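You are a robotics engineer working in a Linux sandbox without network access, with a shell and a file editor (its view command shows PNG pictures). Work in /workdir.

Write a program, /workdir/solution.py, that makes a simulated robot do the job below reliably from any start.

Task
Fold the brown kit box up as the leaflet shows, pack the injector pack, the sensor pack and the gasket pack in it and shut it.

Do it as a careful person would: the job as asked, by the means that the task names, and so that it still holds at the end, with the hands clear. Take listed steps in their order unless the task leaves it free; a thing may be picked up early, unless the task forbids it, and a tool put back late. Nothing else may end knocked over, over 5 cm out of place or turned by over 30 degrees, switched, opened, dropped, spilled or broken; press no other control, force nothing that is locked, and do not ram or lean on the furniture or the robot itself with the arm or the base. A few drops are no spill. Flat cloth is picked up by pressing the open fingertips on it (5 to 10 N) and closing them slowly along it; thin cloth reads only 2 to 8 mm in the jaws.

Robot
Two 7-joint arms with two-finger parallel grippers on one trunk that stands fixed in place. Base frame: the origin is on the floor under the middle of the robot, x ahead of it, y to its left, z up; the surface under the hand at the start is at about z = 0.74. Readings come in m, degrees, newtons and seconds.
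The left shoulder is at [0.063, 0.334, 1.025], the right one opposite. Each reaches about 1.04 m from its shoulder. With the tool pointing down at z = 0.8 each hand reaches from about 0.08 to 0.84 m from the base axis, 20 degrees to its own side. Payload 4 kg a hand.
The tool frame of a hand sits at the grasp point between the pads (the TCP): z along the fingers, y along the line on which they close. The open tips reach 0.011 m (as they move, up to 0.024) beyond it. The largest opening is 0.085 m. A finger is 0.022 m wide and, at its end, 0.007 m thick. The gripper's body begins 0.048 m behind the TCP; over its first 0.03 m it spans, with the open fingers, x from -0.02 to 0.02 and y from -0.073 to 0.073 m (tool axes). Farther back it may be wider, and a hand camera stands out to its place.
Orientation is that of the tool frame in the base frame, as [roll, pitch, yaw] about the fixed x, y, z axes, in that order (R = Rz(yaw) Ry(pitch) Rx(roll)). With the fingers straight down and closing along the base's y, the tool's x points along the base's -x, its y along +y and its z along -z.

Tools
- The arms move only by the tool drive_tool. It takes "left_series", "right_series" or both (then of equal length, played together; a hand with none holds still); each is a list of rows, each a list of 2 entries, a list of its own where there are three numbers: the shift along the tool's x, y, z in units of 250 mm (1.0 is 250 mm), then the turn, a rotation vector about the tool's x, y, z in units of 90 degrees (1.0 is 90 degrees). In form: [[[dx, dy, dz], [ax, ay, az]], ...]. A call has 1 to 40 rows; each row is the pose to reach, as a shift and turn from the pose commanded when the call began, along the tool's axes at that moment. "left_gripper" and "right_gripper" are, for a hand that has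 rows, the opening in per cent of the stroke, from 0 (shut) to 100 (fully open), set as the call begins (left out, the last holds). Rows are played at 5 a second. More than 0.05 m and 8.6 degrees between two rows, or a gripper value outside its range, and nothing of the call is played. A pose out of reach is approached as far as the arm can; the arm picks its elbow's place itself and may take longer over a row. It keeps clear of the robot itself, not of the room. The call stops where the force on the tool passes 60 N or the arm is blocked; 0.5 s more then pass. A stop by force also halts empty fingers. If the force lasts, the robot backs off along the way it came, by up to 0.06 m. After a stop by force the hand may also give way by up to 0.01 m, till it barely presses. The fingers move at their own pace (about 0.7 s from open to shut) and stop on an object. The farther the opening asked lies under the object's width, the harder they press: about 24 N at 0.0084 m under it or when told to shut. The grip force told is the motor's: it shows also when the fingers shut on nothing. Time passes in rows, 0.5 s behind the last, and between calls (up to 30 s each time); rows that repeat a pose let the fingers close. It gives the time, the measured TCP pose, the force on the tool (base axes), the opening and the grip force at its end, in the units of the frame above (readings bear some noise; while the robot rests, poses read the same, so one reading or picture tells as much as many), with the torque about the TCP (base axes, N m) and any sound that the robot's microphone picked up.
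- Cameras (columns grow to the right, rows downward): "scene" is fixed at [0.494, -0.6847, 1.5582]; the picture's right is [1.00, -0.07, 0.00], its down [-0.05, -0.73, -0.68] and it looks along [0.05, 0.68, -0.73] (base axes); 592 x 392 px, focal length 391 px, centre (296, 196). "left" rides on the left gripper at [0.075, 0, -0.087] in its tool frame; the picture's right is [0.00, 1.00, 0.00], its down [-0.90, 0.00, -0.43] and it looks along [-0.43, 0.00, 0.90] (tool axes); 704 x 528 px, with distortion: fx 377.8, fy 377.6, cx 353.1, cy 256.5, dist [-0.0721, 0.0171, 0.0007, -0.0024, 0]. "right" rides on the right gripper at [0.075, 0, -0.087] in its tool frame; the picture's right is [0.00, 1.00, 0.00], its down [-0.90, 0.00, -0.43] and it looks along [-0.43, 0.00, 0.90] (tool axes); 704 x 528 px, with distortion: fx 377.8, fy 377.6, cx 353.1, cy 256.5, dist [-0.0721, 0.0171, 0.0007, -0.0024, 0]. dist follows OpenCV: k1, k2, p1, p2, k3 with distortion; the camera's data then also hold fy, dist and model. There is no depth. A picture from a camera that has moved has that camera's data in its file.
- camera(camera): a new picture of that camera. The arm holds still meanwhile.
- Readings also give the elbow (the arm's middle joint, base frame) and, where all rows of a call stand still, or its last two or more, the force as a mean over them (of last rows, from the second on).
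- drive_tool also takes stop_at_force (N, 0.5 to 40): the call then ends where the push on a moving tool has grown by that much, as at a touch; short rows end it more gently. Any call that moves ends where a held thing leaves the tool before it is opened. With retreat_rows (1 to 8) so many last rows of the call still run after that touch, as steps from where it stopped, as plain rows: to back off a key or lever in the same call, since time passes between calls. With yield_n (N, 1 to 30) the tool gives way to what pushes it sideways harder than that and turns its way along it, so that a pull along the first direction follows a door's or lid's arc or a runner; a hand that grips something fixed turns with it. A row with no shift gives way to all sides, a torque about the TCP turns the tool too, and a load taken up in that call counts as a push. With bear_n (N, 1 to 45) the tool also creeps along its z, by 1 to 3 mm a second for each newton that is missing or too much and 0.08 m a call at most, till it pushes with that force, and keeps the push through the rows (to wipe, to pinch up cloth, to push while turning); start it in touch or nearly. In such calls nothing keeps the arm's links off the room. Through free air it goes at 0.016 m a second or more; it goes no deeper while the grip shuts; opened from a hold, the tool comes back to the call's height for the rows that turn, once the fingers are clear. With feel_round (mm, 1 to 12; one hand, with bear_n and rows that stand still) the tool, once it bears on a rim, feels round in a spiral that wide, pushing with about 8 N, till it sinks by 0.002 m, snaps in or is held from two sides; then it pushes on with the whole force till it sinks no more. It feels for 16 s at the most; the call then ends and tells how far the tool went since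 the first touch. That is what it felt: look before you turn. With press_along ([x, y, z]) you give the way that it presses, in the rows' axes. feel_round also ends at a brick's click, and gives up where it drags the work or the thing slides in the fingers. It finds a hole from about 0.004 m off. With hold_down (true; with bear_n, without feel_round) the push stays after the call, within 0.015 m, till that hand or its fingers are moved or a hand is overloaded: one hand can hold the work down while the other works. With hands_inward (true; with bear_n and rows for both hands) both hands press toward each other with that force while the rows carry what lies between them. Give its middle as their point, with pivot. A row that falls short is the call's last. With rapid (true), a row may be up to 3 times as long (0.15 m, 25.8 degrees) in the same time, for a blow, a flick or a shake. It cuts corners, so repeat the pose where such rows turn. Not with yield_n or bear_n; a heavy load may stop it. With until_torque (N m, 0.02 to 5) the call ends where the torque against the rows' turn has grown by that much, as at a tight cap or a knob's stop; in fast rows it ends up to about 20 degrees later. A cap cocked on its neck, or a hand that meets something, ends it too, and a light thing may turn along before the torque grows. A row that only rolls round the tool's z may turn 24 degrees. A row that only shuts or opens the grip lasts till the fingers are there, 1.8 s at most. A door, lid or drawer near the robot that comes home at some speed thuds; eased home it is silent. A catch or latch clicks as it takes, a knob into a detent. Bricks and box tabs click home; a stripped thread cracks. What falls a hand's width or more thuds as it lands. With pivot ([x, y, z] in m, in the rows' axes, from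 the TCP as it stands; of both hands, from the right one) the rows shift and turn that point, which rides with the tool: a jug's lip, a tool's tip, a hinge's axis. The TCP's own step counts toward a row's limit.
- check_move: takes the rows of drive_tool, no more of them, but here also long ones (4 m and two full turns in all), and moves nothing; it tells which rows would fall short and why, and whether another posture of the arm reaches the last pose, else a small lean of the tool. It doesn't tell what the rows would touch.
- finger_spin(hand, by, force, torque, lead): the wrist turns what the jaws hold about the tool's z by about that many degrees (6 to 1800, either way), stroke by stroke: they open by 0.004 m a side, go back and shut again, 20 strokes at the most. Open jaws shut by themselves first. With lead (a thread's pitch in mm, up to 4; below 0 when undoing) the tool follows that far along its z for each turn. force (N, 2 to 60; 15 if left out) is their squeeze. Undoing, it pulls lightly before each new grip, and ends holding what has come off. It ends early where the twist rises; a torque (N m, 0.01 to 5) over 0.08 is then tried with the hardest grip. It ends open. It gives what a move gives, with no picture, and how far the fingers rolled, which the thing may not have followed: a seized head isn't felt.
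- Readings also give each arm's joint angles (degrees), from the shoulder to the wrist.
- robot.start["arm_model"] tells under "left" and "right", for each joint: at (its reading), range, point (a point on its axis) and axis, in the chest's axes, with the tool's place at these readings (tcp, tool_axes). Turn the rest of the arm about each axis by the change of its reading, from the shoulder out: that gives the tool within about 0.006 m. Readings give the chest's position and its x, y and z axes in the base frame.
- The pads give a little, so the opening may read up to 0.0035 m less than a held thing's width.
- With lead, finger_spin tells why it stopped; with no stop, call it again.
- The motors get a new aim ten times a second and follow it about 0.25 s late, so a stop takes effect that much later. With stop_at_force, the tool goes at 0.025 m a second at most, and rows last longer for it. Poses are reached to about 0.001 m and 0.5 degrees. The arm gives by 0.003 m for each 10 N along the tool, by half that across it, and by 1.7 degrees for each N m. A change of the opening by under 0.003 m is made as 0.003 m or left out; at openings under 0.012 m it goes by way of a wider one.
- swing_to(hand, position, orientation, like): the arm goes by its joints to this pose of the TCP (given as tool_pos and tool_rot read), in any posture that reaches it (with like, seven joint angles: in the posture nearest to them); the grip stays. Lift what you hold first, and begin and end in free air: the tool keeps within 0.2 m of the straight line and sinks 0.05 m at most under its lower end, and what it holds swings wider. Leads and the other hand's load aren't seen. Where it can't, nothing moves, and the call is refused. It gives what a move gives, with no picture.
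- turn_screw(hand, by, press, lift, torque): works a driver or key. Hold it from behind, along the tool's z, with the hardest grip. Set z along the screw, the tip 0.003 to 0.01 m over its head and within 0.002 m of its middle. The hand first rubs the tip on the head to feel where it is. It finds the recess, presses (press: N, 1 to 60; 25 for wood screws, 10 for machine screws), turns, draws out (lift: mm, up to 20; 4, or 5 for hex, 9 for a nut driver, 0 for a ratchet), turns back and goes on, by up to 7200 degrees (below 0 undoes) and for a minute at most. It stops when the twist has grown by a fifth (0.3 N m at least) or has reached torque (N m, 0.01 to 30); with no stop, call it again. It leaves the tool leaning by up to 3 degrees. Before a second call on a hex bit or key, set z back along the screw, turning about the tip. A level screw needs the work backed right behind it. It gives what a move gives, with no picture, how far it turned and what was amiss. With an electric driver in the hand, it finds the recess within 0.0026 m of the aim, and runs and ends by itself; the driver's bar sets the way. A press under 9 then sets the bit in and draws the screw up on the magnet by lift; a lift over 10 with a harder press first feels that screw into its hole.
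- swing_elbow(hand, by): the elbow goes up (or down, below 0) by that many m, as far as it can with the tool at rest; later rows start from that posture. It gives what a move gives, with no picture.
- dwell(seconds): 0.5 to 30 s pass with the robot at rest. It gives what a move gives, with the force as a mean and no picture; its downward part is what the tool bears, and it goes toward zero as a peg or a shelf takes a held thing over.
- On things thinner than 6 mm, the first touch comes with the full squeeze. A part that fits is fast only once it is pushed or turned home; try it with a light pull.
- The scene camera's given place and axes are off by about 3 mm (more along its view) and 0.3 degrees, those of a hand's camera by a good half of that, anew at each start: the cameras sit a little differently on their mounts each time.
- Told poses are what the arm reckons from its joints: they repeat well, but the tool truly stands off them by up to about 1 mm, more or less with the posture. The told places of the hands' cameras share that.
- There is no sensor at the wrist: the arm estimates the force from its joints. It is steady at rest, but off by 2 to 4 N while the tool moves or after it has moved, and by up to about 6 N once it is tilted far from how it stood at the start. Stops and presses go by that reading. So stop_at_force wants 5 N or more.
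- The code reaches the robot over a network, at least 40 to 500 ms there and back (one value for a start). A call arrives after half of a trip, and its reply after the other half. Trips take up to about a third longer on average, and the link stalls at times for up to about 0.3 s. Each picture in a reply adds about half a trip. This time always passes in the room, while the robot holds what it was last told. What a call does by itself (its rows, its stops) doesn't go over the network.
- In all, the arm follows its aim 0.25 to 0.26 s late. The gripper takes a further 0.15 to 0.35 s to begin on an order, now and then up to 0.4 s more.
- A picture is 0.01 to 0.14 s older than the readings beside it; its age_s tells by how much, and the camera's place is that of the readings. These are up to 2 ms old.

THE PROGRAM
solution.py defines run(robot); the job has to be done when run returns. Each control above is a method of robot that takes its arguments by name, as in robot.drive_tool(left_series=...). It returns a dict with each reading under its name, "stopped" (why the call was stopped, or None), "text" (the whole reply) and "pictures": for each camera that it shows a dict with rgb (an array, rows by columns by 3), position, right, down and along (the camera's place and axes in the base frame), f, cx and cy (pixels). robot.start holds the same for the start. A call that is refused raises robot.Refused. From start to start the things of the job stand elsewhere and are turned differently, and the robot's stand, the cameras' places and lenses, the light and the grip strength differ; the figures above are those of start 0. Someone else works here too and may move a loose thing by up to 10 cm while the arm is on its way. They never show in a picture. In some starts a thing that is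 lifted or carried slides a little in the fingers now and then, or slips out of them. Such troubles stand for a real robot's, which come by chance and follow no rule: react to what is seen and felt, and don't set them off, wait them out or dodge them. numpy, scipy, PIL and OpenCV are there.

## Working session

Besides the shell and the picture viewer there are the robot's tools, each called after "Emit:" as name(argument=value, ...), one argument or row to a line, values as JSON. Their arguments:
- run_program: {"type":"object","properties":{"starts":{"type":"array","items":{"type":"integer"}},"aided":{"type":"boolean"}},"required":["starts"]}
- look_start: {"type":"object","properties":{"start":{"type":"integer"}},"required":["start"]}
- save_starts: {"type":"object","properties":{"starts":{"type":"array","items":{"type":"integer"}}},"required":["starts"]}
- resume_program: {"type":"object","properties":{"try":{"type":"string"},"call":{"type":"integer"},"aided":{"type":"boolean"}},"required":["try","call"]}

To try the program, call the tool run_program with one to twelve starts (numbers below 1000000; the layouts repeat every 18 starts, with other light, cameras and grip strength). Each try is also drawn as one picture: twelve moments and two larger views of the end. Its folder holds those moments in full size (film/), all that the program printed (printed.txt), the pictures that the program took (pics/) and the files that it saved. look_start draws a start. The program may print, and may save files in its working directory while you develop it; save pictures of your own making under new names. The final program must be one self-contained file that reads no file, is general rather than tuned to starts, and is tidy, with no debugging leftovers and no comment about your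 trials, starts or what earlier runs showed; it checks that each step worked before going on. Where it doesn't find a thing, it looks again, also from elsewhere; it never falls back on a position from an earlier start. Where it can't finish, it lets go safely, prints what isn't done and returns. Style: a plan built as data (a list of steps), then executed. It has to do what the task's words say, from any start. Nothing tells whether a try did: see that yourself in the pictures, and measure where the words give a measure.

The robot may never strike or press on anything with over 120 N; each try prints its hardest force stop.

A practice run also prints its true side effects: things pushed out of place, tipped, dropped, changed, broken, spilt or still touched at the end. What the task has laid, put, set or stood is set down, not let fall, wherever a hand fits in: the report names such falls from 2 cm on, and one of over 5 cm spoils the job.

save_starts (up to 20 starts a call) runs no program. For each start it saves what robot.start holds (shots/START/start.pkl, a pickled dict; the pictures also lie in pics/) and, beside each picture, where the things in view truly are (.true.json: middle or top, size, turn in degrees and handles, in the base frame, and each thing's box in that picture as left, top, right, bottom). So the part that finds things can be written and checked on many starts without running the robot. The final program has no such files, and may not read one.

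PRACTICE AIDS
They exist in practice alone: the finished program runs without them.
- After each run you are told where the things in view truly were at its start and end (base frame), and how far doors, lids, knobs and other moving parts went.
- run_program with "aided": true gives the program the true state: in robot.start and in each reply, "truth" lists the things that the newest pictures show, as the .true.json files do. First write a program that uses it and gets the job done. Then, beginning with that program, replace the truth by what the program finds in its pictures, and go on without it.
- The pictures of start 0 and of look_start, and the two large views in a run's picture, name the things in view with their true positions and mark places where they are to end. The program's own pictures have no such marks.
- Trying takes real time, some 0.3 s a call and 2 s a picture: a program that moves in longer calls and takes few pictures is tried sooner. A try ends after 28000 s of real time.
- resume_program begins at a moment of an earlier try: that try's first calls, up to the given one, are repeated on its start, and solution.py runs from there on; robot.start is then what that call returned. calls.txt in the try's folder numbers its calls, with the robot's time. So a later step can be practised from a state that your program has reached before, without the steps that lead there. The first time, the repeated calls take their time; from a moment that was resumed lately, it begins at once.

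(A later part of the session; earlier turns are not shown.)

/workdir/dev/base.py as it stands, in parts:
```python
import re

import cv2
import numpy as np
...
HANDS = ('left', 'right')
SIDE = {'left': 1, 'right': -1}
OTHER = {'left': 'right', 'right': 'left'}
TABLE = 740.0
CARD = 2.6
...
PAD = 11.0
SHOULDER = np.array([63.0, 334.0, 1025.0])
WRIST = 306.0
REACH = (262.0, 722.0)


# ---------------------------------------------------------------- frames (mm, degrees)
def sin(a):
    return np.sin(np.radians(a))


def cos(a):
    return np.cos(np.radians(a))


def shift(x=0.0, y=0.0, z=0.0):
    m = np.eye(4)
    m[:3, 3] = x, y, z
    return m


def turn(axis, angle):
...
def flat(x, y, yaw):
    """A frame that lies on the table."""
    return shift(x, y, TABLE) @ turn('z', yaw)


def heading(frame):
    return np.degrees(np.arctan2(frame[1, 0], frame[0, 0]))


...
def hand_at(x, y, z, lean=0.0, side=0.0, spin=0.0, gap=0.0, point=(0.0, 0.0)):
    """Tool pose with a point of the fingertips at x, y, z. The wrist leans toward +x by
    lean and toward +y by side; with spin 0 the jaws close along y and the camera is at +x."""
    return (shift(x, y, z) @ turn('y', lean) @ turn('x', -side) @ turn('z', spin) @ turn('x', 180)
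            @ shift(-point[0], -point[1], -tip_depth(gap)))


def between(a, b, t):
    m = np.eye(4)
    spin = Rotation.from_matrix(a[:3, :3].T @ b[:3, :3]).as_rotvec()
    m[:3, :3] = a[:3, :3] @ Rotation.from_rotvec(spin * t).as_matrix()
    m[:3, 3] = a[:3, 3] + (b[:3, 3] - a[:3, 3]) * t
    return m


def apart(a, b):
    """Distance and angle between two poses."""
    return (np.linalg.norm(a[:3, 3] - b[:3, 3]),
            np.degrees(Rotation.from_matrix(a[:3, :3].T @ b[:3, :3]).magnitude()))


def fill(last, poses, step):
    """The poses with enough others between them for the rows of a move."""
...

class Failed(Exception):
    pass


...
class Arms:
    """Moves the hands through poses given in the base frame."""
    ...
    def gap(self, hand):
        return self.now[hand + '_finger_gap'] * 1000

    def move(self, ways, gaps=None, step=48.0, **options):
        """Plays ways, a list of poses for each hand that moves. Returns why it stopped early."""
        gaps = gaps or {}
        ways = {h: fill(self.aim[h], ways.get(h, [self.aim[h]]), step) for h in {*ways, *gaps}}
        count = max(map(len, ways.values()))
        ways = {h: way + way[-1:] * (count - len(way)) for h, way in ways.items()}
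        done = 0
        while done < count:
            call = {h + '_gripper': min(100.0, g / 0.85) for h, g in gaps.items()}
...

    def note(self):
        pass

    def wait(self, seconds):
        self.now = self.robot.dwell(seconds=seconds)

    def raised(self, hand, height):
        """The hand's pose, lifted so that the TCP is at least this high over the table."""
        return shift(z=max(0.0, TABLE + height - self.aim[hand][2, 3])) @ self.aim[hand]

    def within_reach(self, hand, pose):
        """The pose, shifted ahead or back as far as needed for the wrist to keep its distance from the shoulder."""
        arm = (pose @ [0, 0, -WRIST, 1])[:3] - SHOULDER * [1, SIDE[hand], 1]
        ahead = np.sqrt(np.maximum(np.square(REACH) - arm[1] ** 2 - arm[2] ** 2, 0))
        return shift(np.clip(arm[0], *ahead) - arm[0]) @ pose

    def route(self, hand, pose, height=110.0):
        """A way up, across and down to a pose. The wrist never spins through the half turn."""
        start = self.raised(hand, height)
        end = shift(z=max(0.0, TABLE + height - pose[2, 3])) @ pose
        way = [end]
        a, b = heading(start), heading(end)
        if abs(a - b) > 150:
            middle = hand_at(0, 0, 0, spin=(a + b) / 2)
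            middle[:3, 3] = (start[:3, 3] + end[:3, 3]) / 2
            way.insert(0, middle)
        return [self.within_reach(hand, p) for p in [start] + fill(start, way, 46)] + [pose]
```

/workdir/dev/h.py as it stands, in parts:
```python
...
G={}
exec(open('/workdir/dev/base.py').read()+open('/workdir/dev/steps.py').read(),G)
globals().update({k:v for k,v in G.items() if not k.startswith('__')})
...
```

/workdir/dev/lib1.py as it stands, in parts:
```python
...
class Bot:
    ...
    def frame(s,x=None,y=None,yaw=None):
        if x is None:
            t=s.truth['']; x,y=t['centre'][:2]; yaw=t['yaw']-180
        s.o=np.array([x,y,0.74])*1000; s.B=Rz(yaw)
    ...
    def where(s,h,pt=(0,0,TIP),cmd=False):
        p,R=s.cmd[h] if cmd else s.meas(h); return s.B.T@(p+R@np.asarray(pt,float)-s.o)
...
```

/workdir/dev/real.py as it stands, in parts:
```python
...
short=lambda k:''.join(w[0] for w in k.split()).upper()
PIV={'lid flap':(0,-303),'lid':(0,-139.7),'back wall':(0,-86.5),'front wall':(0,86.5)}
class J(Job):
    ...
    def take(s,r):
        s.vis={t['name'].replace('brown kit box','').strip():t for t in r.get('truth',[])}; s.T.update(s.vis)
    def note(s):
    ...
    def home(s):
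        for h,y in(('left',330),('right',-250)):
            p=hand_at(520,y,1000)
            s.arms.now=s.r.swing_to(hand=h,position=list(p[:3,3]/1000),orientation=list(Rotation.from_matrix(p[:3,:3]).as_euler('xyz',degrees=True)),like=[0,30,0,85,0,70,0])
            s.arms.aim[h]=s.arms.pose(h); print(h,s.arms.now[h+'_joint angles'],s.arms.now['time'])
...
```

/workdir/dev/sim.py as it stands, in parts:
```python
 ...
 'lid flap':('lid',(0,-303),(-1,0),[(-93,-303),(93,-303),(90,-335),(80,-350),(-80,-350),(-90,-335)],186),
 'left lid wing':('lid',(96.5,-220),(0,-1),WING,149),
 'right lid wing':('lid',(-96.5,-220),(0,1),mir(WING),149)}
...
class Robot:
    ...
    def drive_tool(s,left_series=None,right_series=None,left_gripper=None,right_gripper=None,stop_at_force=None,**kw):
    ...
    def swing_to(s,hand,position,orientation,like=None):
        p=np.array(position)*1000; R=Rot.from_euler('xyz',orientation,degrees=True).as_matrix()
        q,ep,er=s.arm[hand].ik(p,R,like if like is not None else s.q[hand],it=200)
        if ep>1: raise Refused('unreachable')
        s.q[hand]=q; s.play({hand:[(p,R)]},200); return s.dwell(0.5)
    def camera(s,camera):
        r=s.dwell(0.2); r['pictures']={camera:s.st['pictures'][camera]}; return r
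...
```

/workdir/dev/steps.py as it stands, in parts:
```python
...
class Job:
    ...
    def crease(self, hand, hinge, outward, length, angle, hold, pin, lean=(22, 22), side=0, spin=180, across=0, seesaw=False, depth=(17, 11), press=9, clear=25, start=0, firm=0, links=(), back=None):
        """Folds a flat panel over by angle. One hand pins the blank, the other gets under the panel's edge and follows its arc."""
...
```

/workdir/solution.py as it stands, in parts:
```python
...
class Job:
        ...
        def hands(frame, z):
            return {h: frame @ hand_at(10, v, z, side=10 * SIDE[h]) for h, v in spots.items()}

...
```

View /tmp/v.png

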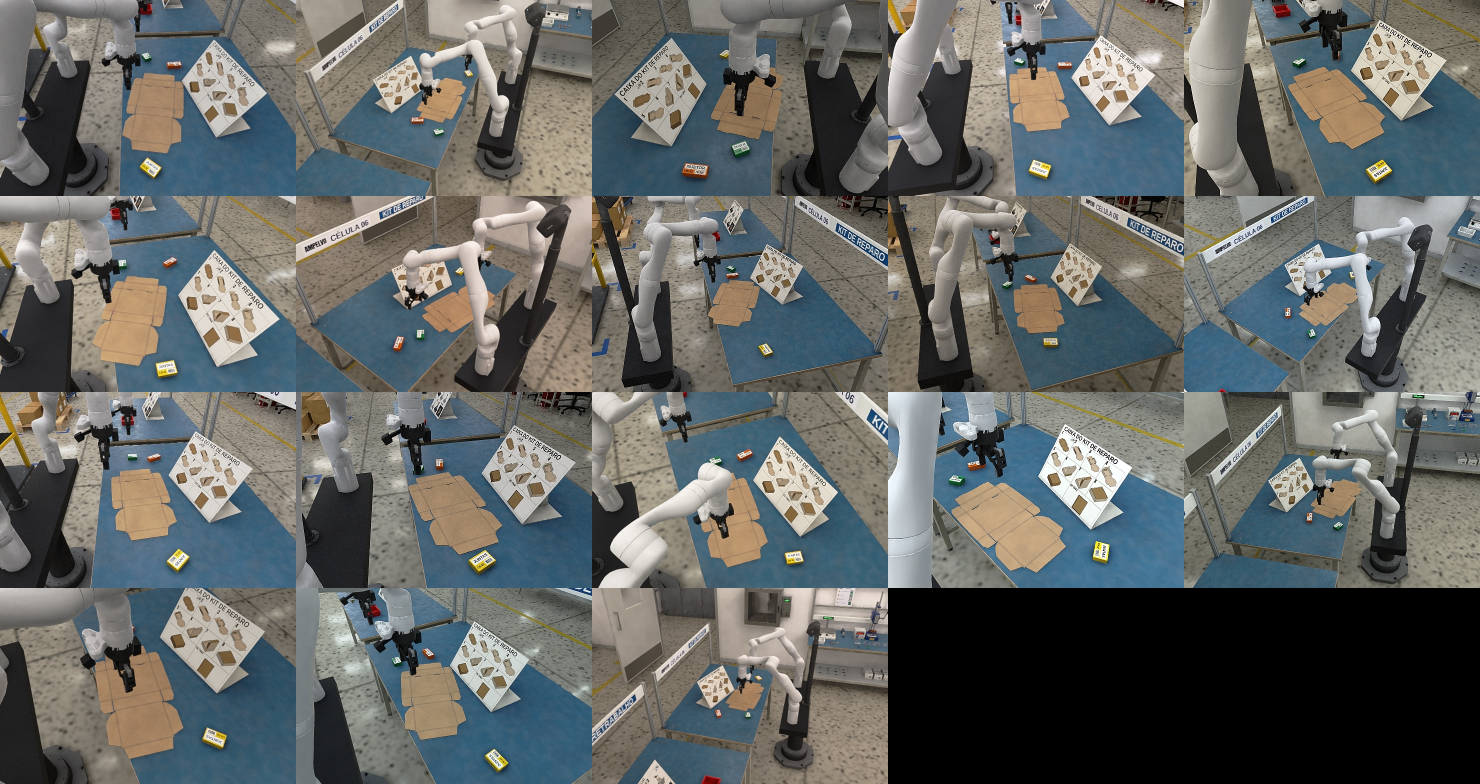

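View /tmp/v2.png

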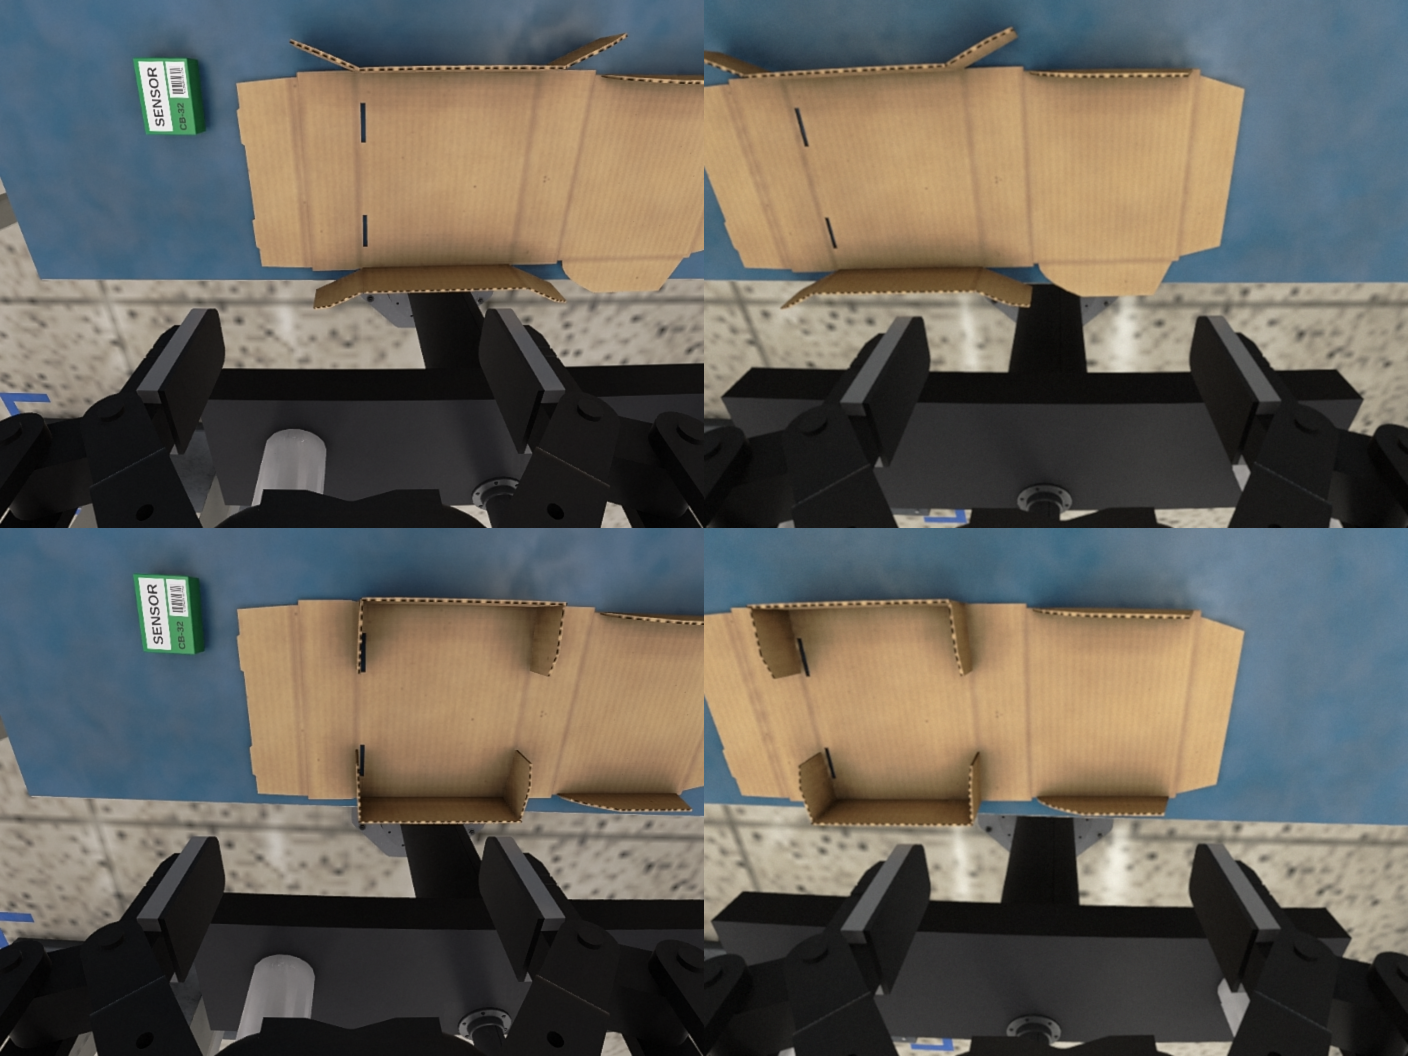

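```bash
cd /workdir; cat > dev/vision.py <<'E'


# ---------------------------------------------------------------- the blank

def rectangle(length, half, end=None):
    return [(0, -half), (length, -(end or half)), (length, end or half), (0, half)]


def mirrored(outline, sign):
    return [(x, sign * y) for x, y in outline]


EAR = [(0, 51.5), (39.5, 51.5), (60, 41.5), (60, 3.2), (0, 3.2)]
WING = [(45.8, 56.3), (45.8, 138.3), (0, 157), (0, 7), (9.5, 8.8), (18.5, 13.3), (27.5, 22.3), (36.5, 35.3)]
SIDE_WALL = [(53, -83.5), (53, 83.5), (0, 83.5), (0, -83.5)]

# name: parent, a point of the crease on the parent, the way out from it, the outline, whether its first edge shows flutes.
# The box's x runs to the far side and its y to the front wall.
PANELS = {
    'base': (None, (-101.5, 0), 0, rectangle(203, 86.5), False),
    'far side': ('base', (203, 0), 0, SIDE_WALL, True),
    'near side': ('base', (0, 0), 180, SIDE_WALL, True),
    'far front ear': ('far side', (0, 83.5), 90, mirrored(EAR, -1), True),
    'far back ear': ('far side', (0, -83.5), -90, EAR, True),
    'near front ear': ('near side', (0, -83.5), -90, EAR, True),
    'near back ear': ('near side', (0, 83.5), 90, mirrored(EAR, -1), True),
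    'front wall': ('base', (101.5, 86.5), 90, rectangle(53.1, 103), False),
    'wall top': ('front wall', (53.1, 0), 0, rectangle(6.2, 101), False),
    'inner wall': ('wall top', (6.2, 0), 0, rectangle(52.7, 98.5, 96), False),
    'back wall': ('base', (101.5, -86.5), -90, rectangle(53.2, 103), False),
    'lid': ('back wall', (53.2, 0), 0, rectangle(163.3, 96.5), False),
    'far wing': ('lid', (0, 96.5), 90, mirrored(WING, -1), True),
    'near wing': ('lid', (0, -96.5), -90, WING, True),
    'flap': ('lid', (163.3, 0), 0, rectangle(47, 93, 80), False),
}
HINGES = list(PANELS)[1:]
PLACE = ['x', 'y', 'yaw']


def panel_frames(state):
    """Where each panel is, for a state that holds the box's place and the angle of each crease."""
    frames = {None: flat(*(state[k] for k in PLACE)) @ shift(z=CARD / 2)}
    for name, (parent, hinge, outward, _, _) in PANELS.items():
        frames[name] = frames[parent] @ shift(*hinge) @ turn('z', outward) @ turn('y', -state.get(name, 0))
    return frames


def prism(frame, outline, low, high):
    return np.array([(x, y, z, 1) for z in (low, high) for x, y in outline]) @ frame[:3].T


# ---------------------------------------------------------------- pictures

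class View:
    """A picture of a hand's camera, freed of distortion."""
    ZOOM = 2

    def __init__(self, picture):
        lens = np.array([[picture['f'], 0, picture['cx']], [0, picture.get('fy', picture['f']), picture['cy']], [0, 0, 1]])
        self.rgb = cv2.undistort(picture['rgb'], lens, np.array(picture.get('dist', np.zeros(5)))).astype(np.float32)
        self.eye = np.multiply(picture['position'], 1000)
        self.matrix = lens @ np.array([picture['right'], picture['down'], picture['along']])
        rows, columns = np.indices(self.rgb.shape[:2])
        across, down = (columns - lens[0, 2]) / lens[0, 0], (rows - lens[1, 2]) / lens[1, 1]
        self.clear = (down < 0.115) | (down < 0.5) & (abs(across) < 0.3) | (down < 0.3) & (abs(across) > 0.62)
        rays = np.dstack([columns, rows, np.ones_like(rows)]) @ np.linalg.inv(self.matrix).T
        self.ground = self.eye[:2] + rays[..., :2] * ((TABLE - self.eye[2]) / np.minimum(rays[..., 2:], -0.05))
        red, green, blue = cv2.split(self.rgb)
        self.light = red + green + blue
        self.warmth = (red - blue) / (red + blue + 20)
        self.shade = np.log(self.light + 30)

    def pixels(self, points):
        p = (points - self.eye) @ self.matrix.T
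        return p[:, :2] / p[:, 2:]

    def weigh(self, evidence):
        """Keeps, for each pixel, how much it speaks for the thing that is looked for (-1 to 1)."""
        self.evidence = cv2.resize((np.clip(evidence, -1, 1) * self.clear).astype(np.float32), None, fx=self.ZOOM, fy=self.ZOOM)
        return self

    def cover(self, solids):
        """The evidence that lies under the outline of these convex solids."""
        hulls = [cv2.convexHull(np.int32(((self.pixels(s) + 0.5) * self.ZOOM - 0.5) * 16)) for s in solids]
        corners = np.vstack(hulls)[:, 0] // 16
        low = np.maximum(corners.min(0) - 1, 0)
        part = self.evidence[low[1]:max(corners[:, 1].max() + 2, 0), low[0]:max(corners[:, 0].max() + 2, 0)]
        mask = np.zeros(part.shape, np.uint8)
        if not part.size:
            return 0.0
        for hull in hulls:
            cv2.fillConvexPoly(mask, np.int32(hull - low * 16), 1, cv2.LINE_8, 4)
        return cv2.mean(part, mask)[0] * cv2.countNonZero(mask) / self.ZOOM ** 2

    def ripple(self, a, b):
        """How strongly the flutes of a cut edge show along the line from a to b."""
        n = int(np.linalg.norm(b - a))
        x, y = self.pixels(np.linspace(a, b, n)).T.astype(np.float32)[:, None]
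        wave = np.diff(cv2.remap(self.shade, x, y, cv2.INTER_LINEAR, borderMode=cv2.BORDER_REPLICATE)[0])
        return np.minimum(abs(wave), 0.2).sum()


def card_evidence(view, edge):
    """Brown card against the blue table, or against the floor in front of it."""
    on_table = view.ground[..., 0] > edge + 4
    cold, warm = np.percentile(view.warmth[on_table & view.clear], (25, 97))
    card = np.median(view.warmth[on_table & view.clear & (view.warmth > cold + 0.4)])
    table = np.median(view.warmth[on_table & view.clear & (view.warmth < cold + 0.2)])
    ground = np.where(on_table, table, table + 0.75 * (card - table))
    return (2 * view.warmth - card - ground) / (card - ground)


def box_score(views, state):
    frames = panel_frames(state)
    solids = {name: prism(frames[name], panel[3], -CARD / 2, CARD / 2) for name, panel in PANELS.items()}
    rims = [prism(frames[name], panel[3][:2], 0, 0)[:2] for name, panel in PANELS.items() if panel[4] and abs(frames[name][2, 2]) < 0.7]
    return sum(view.cover(solids.values()) + 12 * sum(view.ripple(*rim) for rim in rims) for view in views)


def climb(score, state, names, steps=(4, 2, 1, 0.5, 0.25)):
    """Improves the named entries of a state in ever finer steps."""
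    best = score(state)
    for step in steps:
        for _ in range(12):
            before = best
            for name in names:
                for sign in (1, -1):
                    trial = {**state, name: state[name] + sign * step * (0.3 if name == 'yaw' else 1)}
                    value = score(trial)
                    if value > best + 0.5:
                        best, state = value, trial
                        break
            if best == before:
                break
    return state
E
cat > dev/vt.py <<'E'
import pickle,time,sys,glob
exec(open('/workdir/dev/base.py').read()); exec(open('/workdir/dev/vision.py').read())
np.set_printoptions(precision=1,suppress=True,linewidth=200)
def nm(t): return t['name'].replace('brown kit box','').strip().replace('left','far').replace('right','near').replace('lid wing','wing').replace('lid flap','flap')
def load(run):
    S=pickle.load(open(glob.glob(f'/workdir/runs/{run}*/shots.pkl')[0],'rb'))
    for s in S: s['rgb']=cv2.imdecode(s['rgb'],1)[:,:,::-1].copy()
    return S
def tstate(ts,st=None):
    st=dict(st or {h:0.0 for h in HINGES})
    for t in ts:
        n=nm(t)
        if n=='': st.update(x=t['centre'][0]*1000,y=t['centre'][1]*1000,yaw=t['yaw']%360-180)
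        elif 'now' in t: st[n]=t['now']
    return st
def draw(v,st,z=2):
    im=cv2.resize(v.rgb[:,:,::-1].astype(np.uint8),None,fx=z,fy=z,interpolation=cv2.INTER_CUBIC)
    F=panel_frames(st)
    for n,p in PANELS.items():
        q=v.pixels(prism(F[n],p[3],0,0)[:len(p[3])])
        cv2.polylines(im,[np.int32(((q+.5)*z-.5)*16)],True,(0,0,255),1,cv2.LINE_AA,4)
    return im
E
cat > /tmp/t1.py <<'E'
exec(open('/workdir/dev/vt.py').read())
S=load('019'); st=None
for i in range(0,len(S),2):
    st=tstate(S[i]['truth']+S[i+1]['truth'],st)
    V=[View(s) for s in S[i:i+2]]
    for v in V: v.weigh(card_evidence(v,352))
    names=PLACE+[h for h in HINGES if abs(st[h])>3]
    rng=np.random.default_rng(i); s0={k:v+(rng.normal()*(1 if k=='yaw' else 4) if k in names else 0) for k,v in st.items()}
    t=time.time(); r=climb(lambda s:box_score(V,s),s0,names)
    print(i,f'{time.time()-t:.1f}s',' '.join(f'{"".join(w[0] for w in k.split())}{r[k]-st[k]:+.1f}' for k in names))
    if i==16: cv2.imwrite('/tmp/v.png',np.vstack([draw(v,r)[:660] for v in V]))
E
python3 /tmp/t1.py
```

```text
0 0.1s x+0.0 y-1.3 y-0.3
2 0.1s x+1.5 y-0.8 y+0.2
4 0.4s x+0.1 y-1.1 y+0.1 fs+0.1 ffe+0.3 fbe-0.6
6 0.5s x+0.3 y-0.6 y+0.1 fs+0.5 ffe+0.6 fbe-0.2 fw+1.4
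8 0.4s x+0.2 y-0.8 y+0.5 fs-0.5 ffe-0.6 fbe-0.2 fw+1.3
10 0.7s x+0.4 y-0.1 y+0.4 fs+0.3 ffe+0.1 fbe-0.1 nfe-4.7 nbe-4.2 fw+2.0
12 0.8s x+1.0 y+0.1 y+0.4 fs-0.0 ffe-0.3 fbe-0.0 nfe+2.1 nbe+9.0 fw+1.2 nw+0.2
14 1.1s x+1.3 y+0.1 y-0.4 fs+0.8 ffe+1.1 fbe+1.2 nfe+20.3 nbe+20.8 fw+1.0 nw+0.9
16 1.0s x+0.8 y-0.4 y-0.3 fs+0.9 ffe+3.3 fbe+1.7 nfe+19.6 nbe-9.7 fw+1.0 nw+0.2
18 0.9s x+0.0 y-0.8 y+0.1 fs+0.3 ffe+3.0 fbe+2.7 nfe+16.6 nbe-9.2 fw+0.4 nw+2.8
20 0.8s x+0.4 y-0.2 y-0.6 fs+0.6 ffe+3.8 fbe+0.6 nfe+19.0 nbe-9.6 fw+1.3 nw+1.8
22 1.7s x+0.6 y+3.2 y-0.5 fs+0.4 ffe+11.4 fbe-5.5 nfe+21.5 nbe-10.0 wt+5.6 fw+1.5 nw+2.0
```

View /tmp/v.png

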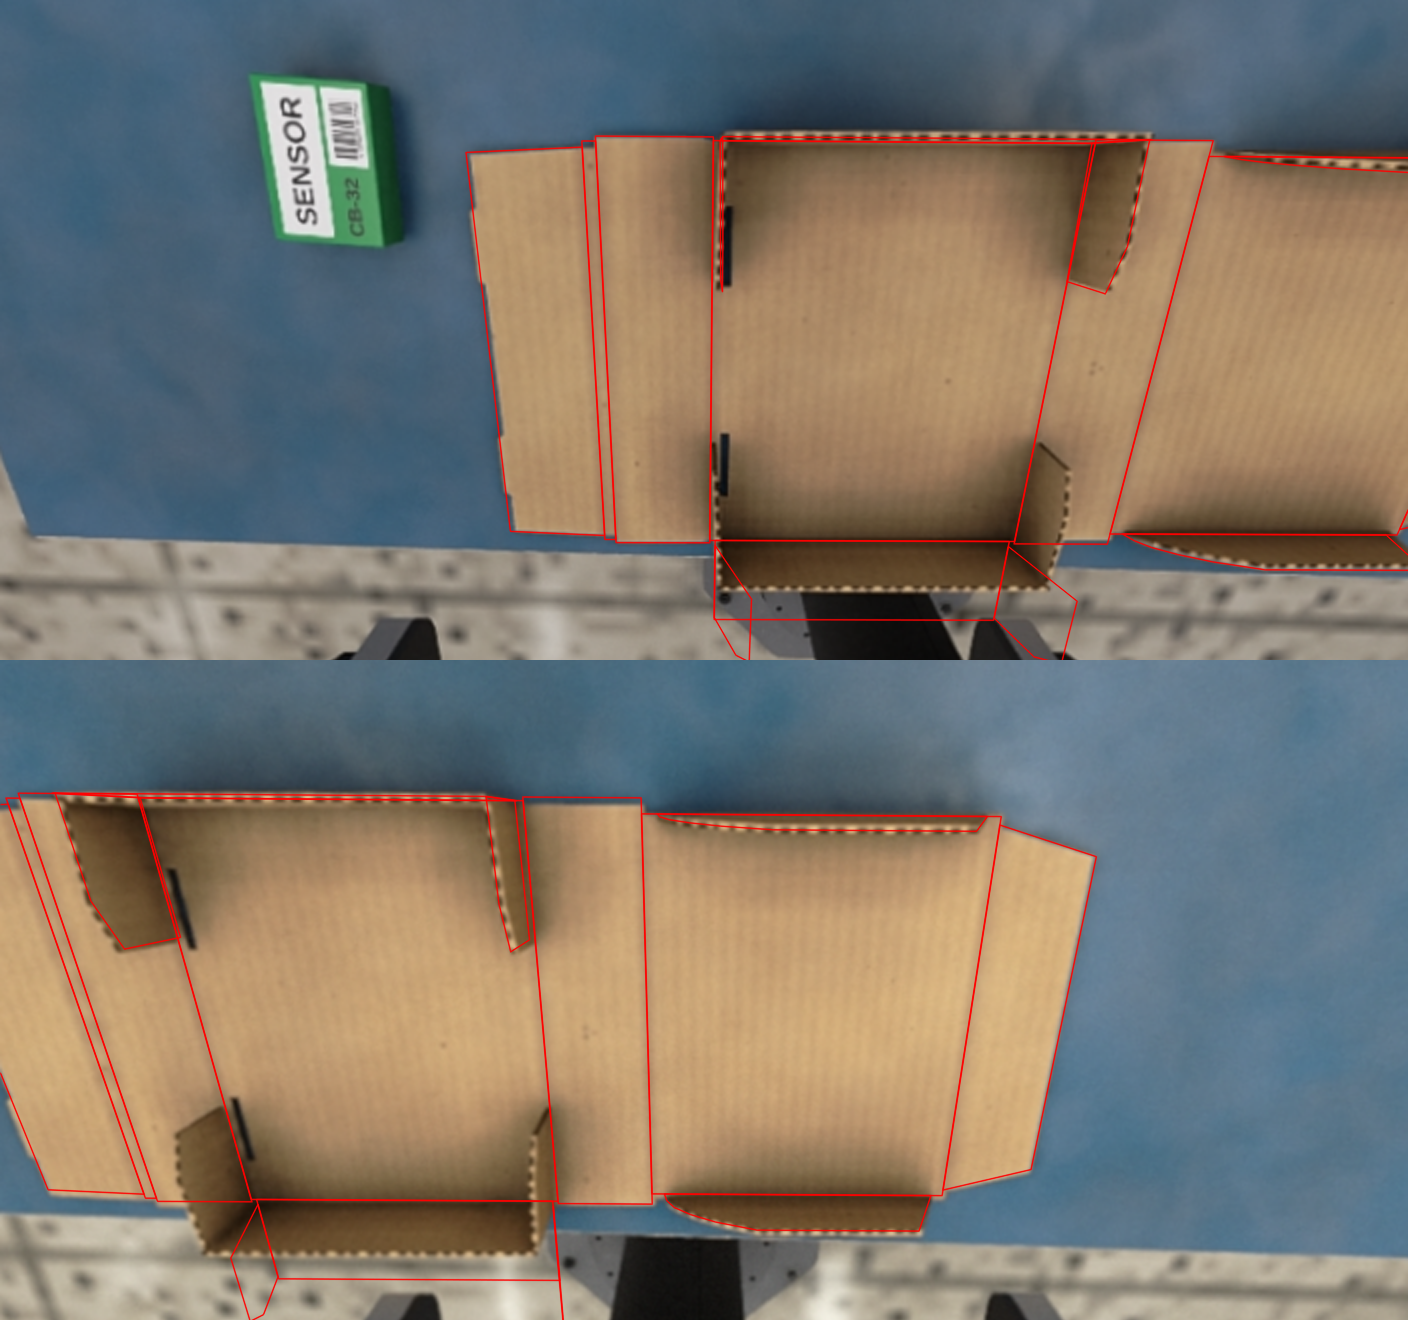

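```bash
cd /workdir; cat > /tmp/t2.py <<'E'
import json,glob,cv2,numpy as np,pickle
np.set_printoptions(precision=2,suppress=True,linewidth=200)
tiles=[];rows={}
for i in range(18):
    st=pickle.load(open(f'shots/{i}/start.pkl','rb')); T={}
    for f in glob.glob(f'shots/{i}/pics/*.true.json'):
        J=json.load(open(f)); J=J if isinstance(J,list) else J.get('things',J)
        im=cv2.imread(f.replace('.true.json','.png'))
        for t in J:
            T[t['name']]=t
            if t['name'].endswith('pack') or t['name']=='brown kit box':
                b=[k for k in t if 'box' in k][0]; l,tp,r,bt=map(int,t[b]); c=im[max(tp,0):bt+1,max(l,0):r+1]
                if c.size<900: continue
                h=cv2.cvtColor(c.astype(np.float32)/255,cv2.COLOR_BGR2HSV).reshape(-1,3)
                m=(h[:,0]<170)&(h[:,1]>(.5 if 'pack' in t['name'] else .2))&(h[:,2]>.15)
                if 'sensor' in t['name']: m=(h[:,0]<170)&(h[:,0]>90)&(h[:,1]>.3)
                if m.sum()>60: rows.setdefault(t['name'],[]).append(np.median(h[m],0))
    g=lambda n:(f"{n[:3]} {T[n]['centre'][0]*1000:.0f},{T[n]['centre'][1]*1000:.0f},{T[n]['yaw']:.0f}" if n in T else '-')
    print(i,*[g(n) for n in('injector pack','sensor pack','gasket pack','kit box leaflet')],st['left_tool_pos'],st['right_tool_pos'],sep=' | ')
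for k,v in rows.items(): v=np.array(v); print(k,len(v),v.min(0),np.median(v,0),v.max(0))
E
python3 /tmp/t2.py
```

```text
Traceback (most recent call last):
  File "/tmp/t2.py", line 12, in <module>
    b=[k for k in t if 'box' in k][0]; l,tp,r,bt=map(int,t[b]); c=im[max(tp,0):bt+1,max(l,0):r+1]
      ~~~~~~~~~~~~~~~~~~~~~~~~~~~~^^^
IndexError: list index out of range
```

```bash
cd /workdir; head -c 500 shots/0/pics/000_scene.true.json | tr -d ' \n'; echo; sed -i "s/b=\[k for k in t if 'box' in k\]\[0\]/b=[k for k in t if isinstance(t[k],list) and len(t[k])==4][0]/" /tmp/t2.py; python3 /tmp/t2.py
```

```text
{"time_s":0.0,"things":[{"name":"brownkitbox","centre":[0.599,0.087,0.741],"size":[0.203,0.173,0.003],"yaw":169.0,"tilt":0,"foot_top_z":[0.74,0.743],"box":[273,169,350,219]},{"name":"injectorpack","centre":[0.742,0.354,0.753],"size":[0.09,0.04,0.027],"yaw":3.0,"tilt":0,"foot_top_z":[0.74,0.767],"box":[334,123,363,138]},{"name":"brownkitboxinside","top":[0.599,0.085,0.743],"size":[0.176,0.136],"yaw":169.0},{"name":"sensorpack","ceTraceback (most recent call last):
  File "/tmp/t2.py", line 12, in <module>
    b=[k for k in t if isinstance(t[k],list) and len(t[k])==4][0]; l,tp,r,bt=map(int,t[b]); c=im[max(tp,0):bt+1,max(l,0):r+1]
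      ~~~~~~~~~~~~~~~~~~~~~~~~~~~~~~~~~~~~~~~~~~~~~~~~~~~~~~~~^^^
IndexError: list index out of range
```

```bash
cd /workdir; sed -i "s/if t\['name'\].endswith('pack') or t\['name'\]=='brown kit box':/if 'box' in t and (t['name'].endswith('pack') or t['name']=='brown kit box'):/" /tmp/t2.py; python3 /tmp/t2.py
```

```text
0 | inj 742,354,3 | sen 564,455,111 | gas 533,-337,-41 | - | [0.5077, 0.3316, 1.0496] | [0.4566, -0.0557, 1.0016]
1 | inj 643,427,21 | sen 450,482,43 | gas 441,-297,-51 | - | [0.5365, 0.4494, 1.0232] | [0.3755, 0.0116, 1.0569]
2 | inj 635,380,-179 | sen 482,262,-149 | gas 682,-446,-115 | - | [0.4776, 0.2593, 1.0152] | [0.5011, -0.2106, 1.0244]
3 | inj 804,256,174 | sen 506,350,143 | gas 504,-470,150 | - | [0.4585, 0.2918, 1.0722] | [0.5189, -0.1607, 1.0072]
4 | inj 664,347,-114 | sen 432,339,-147 | gas 506,-424,-170 | - | [0.4914, 0.2319, 1.0592] | [0.446, -0.1122, 1.0739]
5 | inj 786,464,29 | sen 483,517,86 | gas 550,-204,-3 | - | [0.5206, 0.5638, 0.9949] | [0.3763, 0.0127, 1.0146]
6 | inj 553,497,-61 | sen 495,363,-49 | gas 685,-358,-87 | - | [0.5363, 0.3418, 0.9776] | [0.3726, -0.0512, 1.0492]
7 | inj 673,398,2 | sen 688,514,125 | gas 678,-451,-79 | - | [0.4116, 0.3547, 1.0808] | [0.4466, -0.1079, 1.0656]
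8 | inj 696,293,118 | sen 503,254,41 | gas 591,-417,-17 | - | [0.4948, 0.2244, 1.0072] | [0.4381, -0.1385, 1.0469]
9 | inj 761,376,131 | sen 475,437,146 | gas 579,-333,-49 | - | [0.5194, 0.3509, 1.0094] | [0.3737, -0.0412, 1.0474]
10 | inj 703,377,29 | sen 554,410,-2 | gas 678,-412,-141 | - | [0.5346, 0.3274, 0.9818] | [0.4366, -0.1446, 1.0532]
11 | inj 556,439,79 | sen 426,406,67 | gas 546,-255,21 | - | [0.4421, 0.4347, 1.0666] | [0.376, -0.0121, 1.0103]
12 | inj 844,421,-167 | sen 659,431,-175 | gas 825,-277,-11 | - | [0.5056, 0.4217, 1.02] | [0.5262, -0.1356, 0.9956]
13 | inj 642,372,-21 | sen 492,326,121 | gas 668,-435,-153 | - | [0.4554, 0.2958, 1.0649] | [0.4497, -0.0949, 1.0739]
14 | inj 661,278,102 | sen 422,330,-122 | gas 623,-529,-31 | - | [0.5519, 0.3264, 0.9929] | [0.5215, -0.1506, 1.0251]
15 | inj 678,300,11 | sen 579,276,84 | gas 762,-393,130 | - | [0.4746, 0.265, 1.0615] | [0.4977, -0.2185, 1.0415]
16 | inj 747,383,-87 | sen 535,399,-93 | gas 649,-419,96 | - | [0.4224, 0.3425, 1.0816] | [0.4509, -0.0909, 1.0757]
17 | inj 758,408,119 | sen 477,366,114 | gas 516,-369,131 | - | [0.5442, 0.3101, 0.9993] | [0.5354, -0.0914, 0.9881]
brown kit box 54 [26.96  0.31  0.52] [30.93  0.4   0.68] [35.29  0.46  0.82]
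injector pack 43 [17.92  0.82  0.34] [21.27  0.85  0.48] [24.84  0.92  0.85]
sensor pack 36 [137.44   0.46   0.15] [141.63   0.69   0.32] [148.88   0.8    0.62]
gasket pack 31 [46.03  0.72  0.34] [50.    0.83  0.61] [55.66  0.87  0.92]
```

```bash
cd /workdir; cp dev/steps.py dev/old_steps.py; python3 - <<'E'
s=open('dev/base.py').read()
s=s.replace("import re\n","import re\nfrom collections import namedtuple\n")
a=s.index('    def move('); b=s.index('    def note(')
s=s[:a]+'''    def move(self, ways, gaps=None, step=48.0, holding=False, **options):
        """Plays ways, a list of poses for each hand that moves, and sets the jaws to gaps as it begins."""
        gaps = gaps or {}
        ways = {h: ways.get(h, [self.aim[h]]) for h in HANDS if h in ways or h in gaps}
        while ways:
            ways = {h: fill(self.aim[h], way, step) for h, way in ways.items()}
            count = max(map(len, ways.values()))
            ways = {h: way + way[-1:] * (count - len(way)) for h, way in ways.items()}
            call = {h + '_gripper': min(100.0, g / 0.85) for h, g in gaps.items()}
            for h, way in ways.items():
                call[h + '_series'] = [[list(m[:3, 3] / 250), list(Rotation.from_matrix(m[:3, :3]).as_rotvec() / (np.pi / 2))]
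                                       for m in np.linalg.inv(self.aim[h]) @ np.array(way[:40])]
            self.now = self.robot.drive_tool(**call, **options)
            self.note()
            gaps, done, stop = {}, min(count, 40), self.now['stopped']
            if 'out of reach' in self.now['text']:
                self.aim = {h: self.pose(h) for h in HANDS}
                raise Failed('a pose was out of reach')
            if stop:
                self.aim = {h: self.pose(h) for h in HANDS}
                if holding or 'held thing' not in stop:
                    raise Failed(stop)
                done = min(count - 1, int(re.search(r'row (\\d+)', self.now['text']).group(1)))
            else:
                self.aim.update({h: way[done - 1] for h, way in ways.items()})
            ways = {h: way[done:] for h, way in ways.items() if done < count}

    def firm(self, poses, rounds=2):
        """Corrects the hands' aims by what the arms give under load."""
        for _ in range(rounds):
            lags = {h: p[:3, 3] - self.pose(h)[:3, 3] for h, p in poses.items()}
            if max(map(np.linalg.norm, lags.values())) > 1.2:
                self.move({h: [shift(*lag) @ self.aim[h]] for h, lag in lags.items()})

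    def swing(self, hand, pose):
        """Takes the hand to a pose with the elbow up."""
        angles = Rotation.from_matrix(pose[:3, :3]).as_euler('xyz', degrees=True)
        self.now = self.robot.swing_to(hand=hand, position=list(pose[:3, 3] / 1000), orientation=list(angles), like=POSTURE)
        self.aim = {h: self.pose(h) for h in HANDS}

    def view(self, hand):
        return View(self.robot.camera(camera=hand)['pictures'][hand])

'''+s[b:]
s=s.replace("REACH = (262.0, 722.0)\n","REACH = (262.0, 722.0)\nPOSTURE = [0, 30, 0, 85, 0, 70, 0]\n")
a=s.index('    def within_reach('); b=s.index('    def route(')
s=s[:a]+s[b:].replace('self.within_reach','within_reach')
s=s.replace('class Failed(','''def arm_span(hand, pose):
    """From the shoulder to the wrist."""
    return (pose @ [0, 0, -WRIST, 1])[:3] - SHOULDER * [1, SIDE[hand], 1]


def within_reach(hand, pose):
    """The pose, shifted ahead or back as far as the arm needs."""
    span = arm_span(hand, pose)
    ahead = np.sqrt(np.maximum(np.square(REACH) - span[1] ** 2 - span[2] ** 2, 0))
    return shift(np.clip(span[0], *ahead) - span[0]) @ pose


class Failed(''')
s=s.replace("def route(self, hand, pose, height=110.0)","def route(self, hand, pose, height)")
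open('dev/base.py','w').write(s)

s=open('dev/vision.py').read()
a=s.index('# ---------------------------------------------------------------- pictures')
s=s[:a]+'''def box_solids(frames):
    return [prism(frames[name], panel[3], -CARD / 2, CARD / 2) for name, panel in PANELS.items()]


# ---------------------------------------------------------------- the packs

Pack = namedtuple('Pack', 'size hue saturation spot')
PACKS = {
    'injector pack': Pack((90, 40, 27), (8, 29), 0.68, (-22, -49.5)),
    'sensor pack': Pack((65, 48, 26), (110, 170), 0.35, (-42, 17)),
    'gasket pack': Pack((75, 52, 20), (41, 65), 0.55, (44, 8)),
}


# ---------------------------------------------------------------- pictures

class View:
    """A picture of a hand's camera, freed of distortion."""
    ZOOM = 2

    def __init__(self, picture):
        lens = np.array([[picture['f'], 0, picture['cx']], [0, picture.get('fy', picture['f']), picture['cy']], [0, 0, 1]])
        rgb = cv2.undistort(picture['rgb'], lens, np.array(picture.get('dist', np.zeros(5)), float)).astype(np.float32)
        self.eye = np.multiply(picture['position'], 1000)
        self.matrix = lens @ np.array([picture['right'], picture['down'], picture['along']])
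        rows, columns = np.indices(rgb.shape[:2])
        across, down = abs(columns - lens[0, 2]) / lens[0, 0], (rows - lens[1, 2]) / lens[1, 1]
        self.clear = (down < 0.115) | (down < 0.5) & (across < 0.29) | (down < 0.3) & (across > 0.62)   # not behind the open fingers
        rays = np.dstack([columns, rows, np.ones_like(rows)]) @ np.linalg.inv(self.matrix).T
        self.ground = self.eye[:2] + rays[..., :2] * ((TABLE - self.eye[2]) / np.minimum(rays[..., 2:], -0.05))
        red, green, blue = cv2.split(rgb)
        self.hsv = cv2.cvtColor(cv2.GaussianBlur(rgb, (0, 0), 0.8) / 255, cv2.COLOR_RGB2HSV)
        self.warmth = (red - blue) / (red + blue + 20)
        self.shade = np.log(red + green + blue + 30)
        self.table = (abs(self.hsv[..., 0] - 207) < 22) & (self.hsv[..., 1] > 0.22) & (self.hsv[..., 2] > 0.15)
        self.card = (abs(self.hsv[..., 0] - 32) < 12) & (abs(self.hsv[..., 1] - 0.45) < 0.2)

    def pixels(self, points):
        p = (points - self.eye) @ self.matrix.T
        return p[:, :2] / np.maximum(p[:, 2:], 20)

    def weigh(self, evidence):
        """A finer map of how much each pixel speaks for the thing that is looked for, from -1 to 1."""
        return cv2.resize((np.clip(evidence, -1, 1) * self.clear).astype(np.float32), None, fx=self.ZOOM, fy=self.ZOOM)

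    def outline(self, evidence, solids, margin=2):
        """The part of the map round these convex solids, and the mask of what they cover in it."""
        hulls = [cv2.convexHull(np.int32(((self.pixels(s) + 0.5) * self.ZOOM - 0.5) * 16)) for s in solids]
        corners = np.vstack(hulls)[:, 0] // 16
        low, high = np.clip([corners.min(0) - margin, corners.max(0) + margin], [[0], [1]], np.subtract(evidence.shape[::-1], [[1], [0]]))
        part = evidence[low[1]:high[1], low[0]:high[0]]
        mask = np.zeros(part.shape, np.uint8)
        for hull in hulls:
            cv2.fillConvexPoly(mask, np.int32(hull - low * 16), 1, cv2.LINE_8, 4)
        return part, mask

    def cover(self, evidence, solids):
        part, mask = self.outline(evidence, solids)
        return cv2.mean(part, mask)[0] * cv2.countNonZero(mask) / self.ZOOM ** 2

    def contrast(self, evidence, solids):
        """How well the solids' outline follows a border in the map: 1 at best. Also the outline's length."""
        part, mask = self.outline(evidence, solids, 12)
        near, far = np.ones((5, 5), np.uint8), np.ones((15, 15), np.uint8)
        inside = part[(cv2.erode(mask, near) > cv2.erode(mask, far)) & (part != 0)]
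        outside = part[(cv2.dilate(mask, far) > cv2.dilate(mask, near)) & (part != 0)]
        return ((inside > 0).mean() - (outside > 0).mean(), inside.size) if inside.size and outside.size else (0.0, 0)

    def ripple(self, a, b):
        """How strongly the flutes of a cut edge show along the line from a to b."""
        x, y = self.pixels(np.linspace(a, b, int(np.linalg.norm(b - a)))).T.astype(np.float32)[:, None]
        wave = np.diff(cv2.remap(self.shade, x, y, cv2.INTER_LINEAR, borderMode=cv2.BORDER_REPLICATE)[0])
        return np.minimum(abs(wave), 0.2).sum()

    def bare(self, x, y, radius):
        """Whether nothing but table shows round this place."""
        near = np.linalg.norm(self.ground - [x, y], axis=2) < radius
        return near.sum() > 500 and not near[[0, -1]].any() and not near[:, [0, -1]].any() and (self.table & self.clear)[near].mean() > 0.97


def climb(score, state, names, steps):
    """Improves the named entries of a state in ever finer steps."""
    best = score(state)
    for step in steps:
        for _ in range(12):
            before = best
            for name in names:
                for sign in (1, -1):
                    trial = {**state, name: state[name] + sign * step * (0.3 if name == 'yaw' else 1)}
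                    value = score(trial)
                    if value > best + 0.5:
                        best, state = value, trial
                        break
            if best == before:
                break
    return state


def find_edge(views):
    """How far ahead the blue top of the table begins, or None."""
    bins = np.arange(150, 700, 2.0)
    blue, other = 0, 0
    for view in views:
        x, ahead = view.ground[..., 0], view.clear & (abs(view.ground[..., 1]) < 450)
        blue += np.histogram(x[ahead & view.table], bins)[0]
        other += np.histogram(x[ahead & ~view.table & ~view.card], bins)[0]
    share = np.convolve(blue, np.ones(8), 'valid') / (np.convolve(blue + other, np.ones(8), 'valid') + 50)
    rise = share[8:] - share[:-8]
    return bins[rise.argmax() + 8] - 2 if rise.max() > 0.5 else None


def card_evidence(view, edge):
    """Brown card against the blue table, or against the floor in front of it."""
    on_table = view.ground[..., 0] > edge + 4
    card, table = (np.median(view.warmth[on_table & view.clear & mask]) if (on_table & view.clear & mask).sum() > 300 else usual
                   for mask, usual in ((view.card, 0.23), (view.table, -0.3)))
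    ground = np.where(on_table, table, table + 0.75 * (card - table))
    return view.weigh((2 * view.warmth - card - ground) / (card - ground))


def find_box(views, edge, state, scanned=(), refined=()):
    """Fits the blank to the pictures: its place, and creases that are searched anew or only refined. None if it does not fit."""
    maps = [card_evidence(view, edge) for view in views]

    def score(trial):
        frames = panel_frames(trial)
        solids = box_solids(frames)
        rims = [prism(frames[name], panel[3][:2], 0, 0)[:2] for name, panel in PANELS.items()
                if panel[4] and abs(frames[name][2, 2]) < 0.7]
        return sum(view.cover(evidence, solids) + 12 * sum(view.ripple(*rim) for rim in rims) for view, evidence in zip(views, maps))

    state = climb(score, state, PLACE, (48, 24, 12, 6, 3, 1.5))
    for _ in range(2):
        for name in scanned:
            angles = np.arange(-50 if name.endswith('ear') else 0, 126, 2.0)
            state = max([state] + [{**state, name: a} for a in angles], key=score)
        state = climb(score, state, PLACE + [*dict.fromkeys([*scanned, *refined])], (3, 1.5, 0.7, 0.3))
    fits = np.array([view.contrast(evidence, box_solids(panel_frames(state))) for view, evidence in zip(views, maps)])
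    state['fit'] = fits[:, 0] @ fits[:, 1] / (fits[:, 1].sum() + 500)
    return state if state['fit'] > 0.6 else None


def find_pack(views, edge, pack):
    """The frame of a pack on the table or in the box, or None."""
    length, width, height = pack.size
    outline = [(x * length / 2, y * width / 2) for x in (-1, 1) for y in (-1, 1)]
    found = []
    for view in views:
        hue, saturation, value = cv2.split(view.hsv)
        mask = (hue > pack.hue[0]) & (hue < pack.hue[1]) & (saturation > pack.saturation) & (value > 0.1) & view.clear
        mask = cv2.morphologyEx(np.uint8(mask & (view.ground[..., 0] > edge - 20)), cv2.MORPH_CLOSE, np.ones((9, 9), np.uint8))
        for blob in cv2.findContours(mask, cv2.RETR_EXTERNAL, cv2.CHAIN_APPROX_NONE)[0]:
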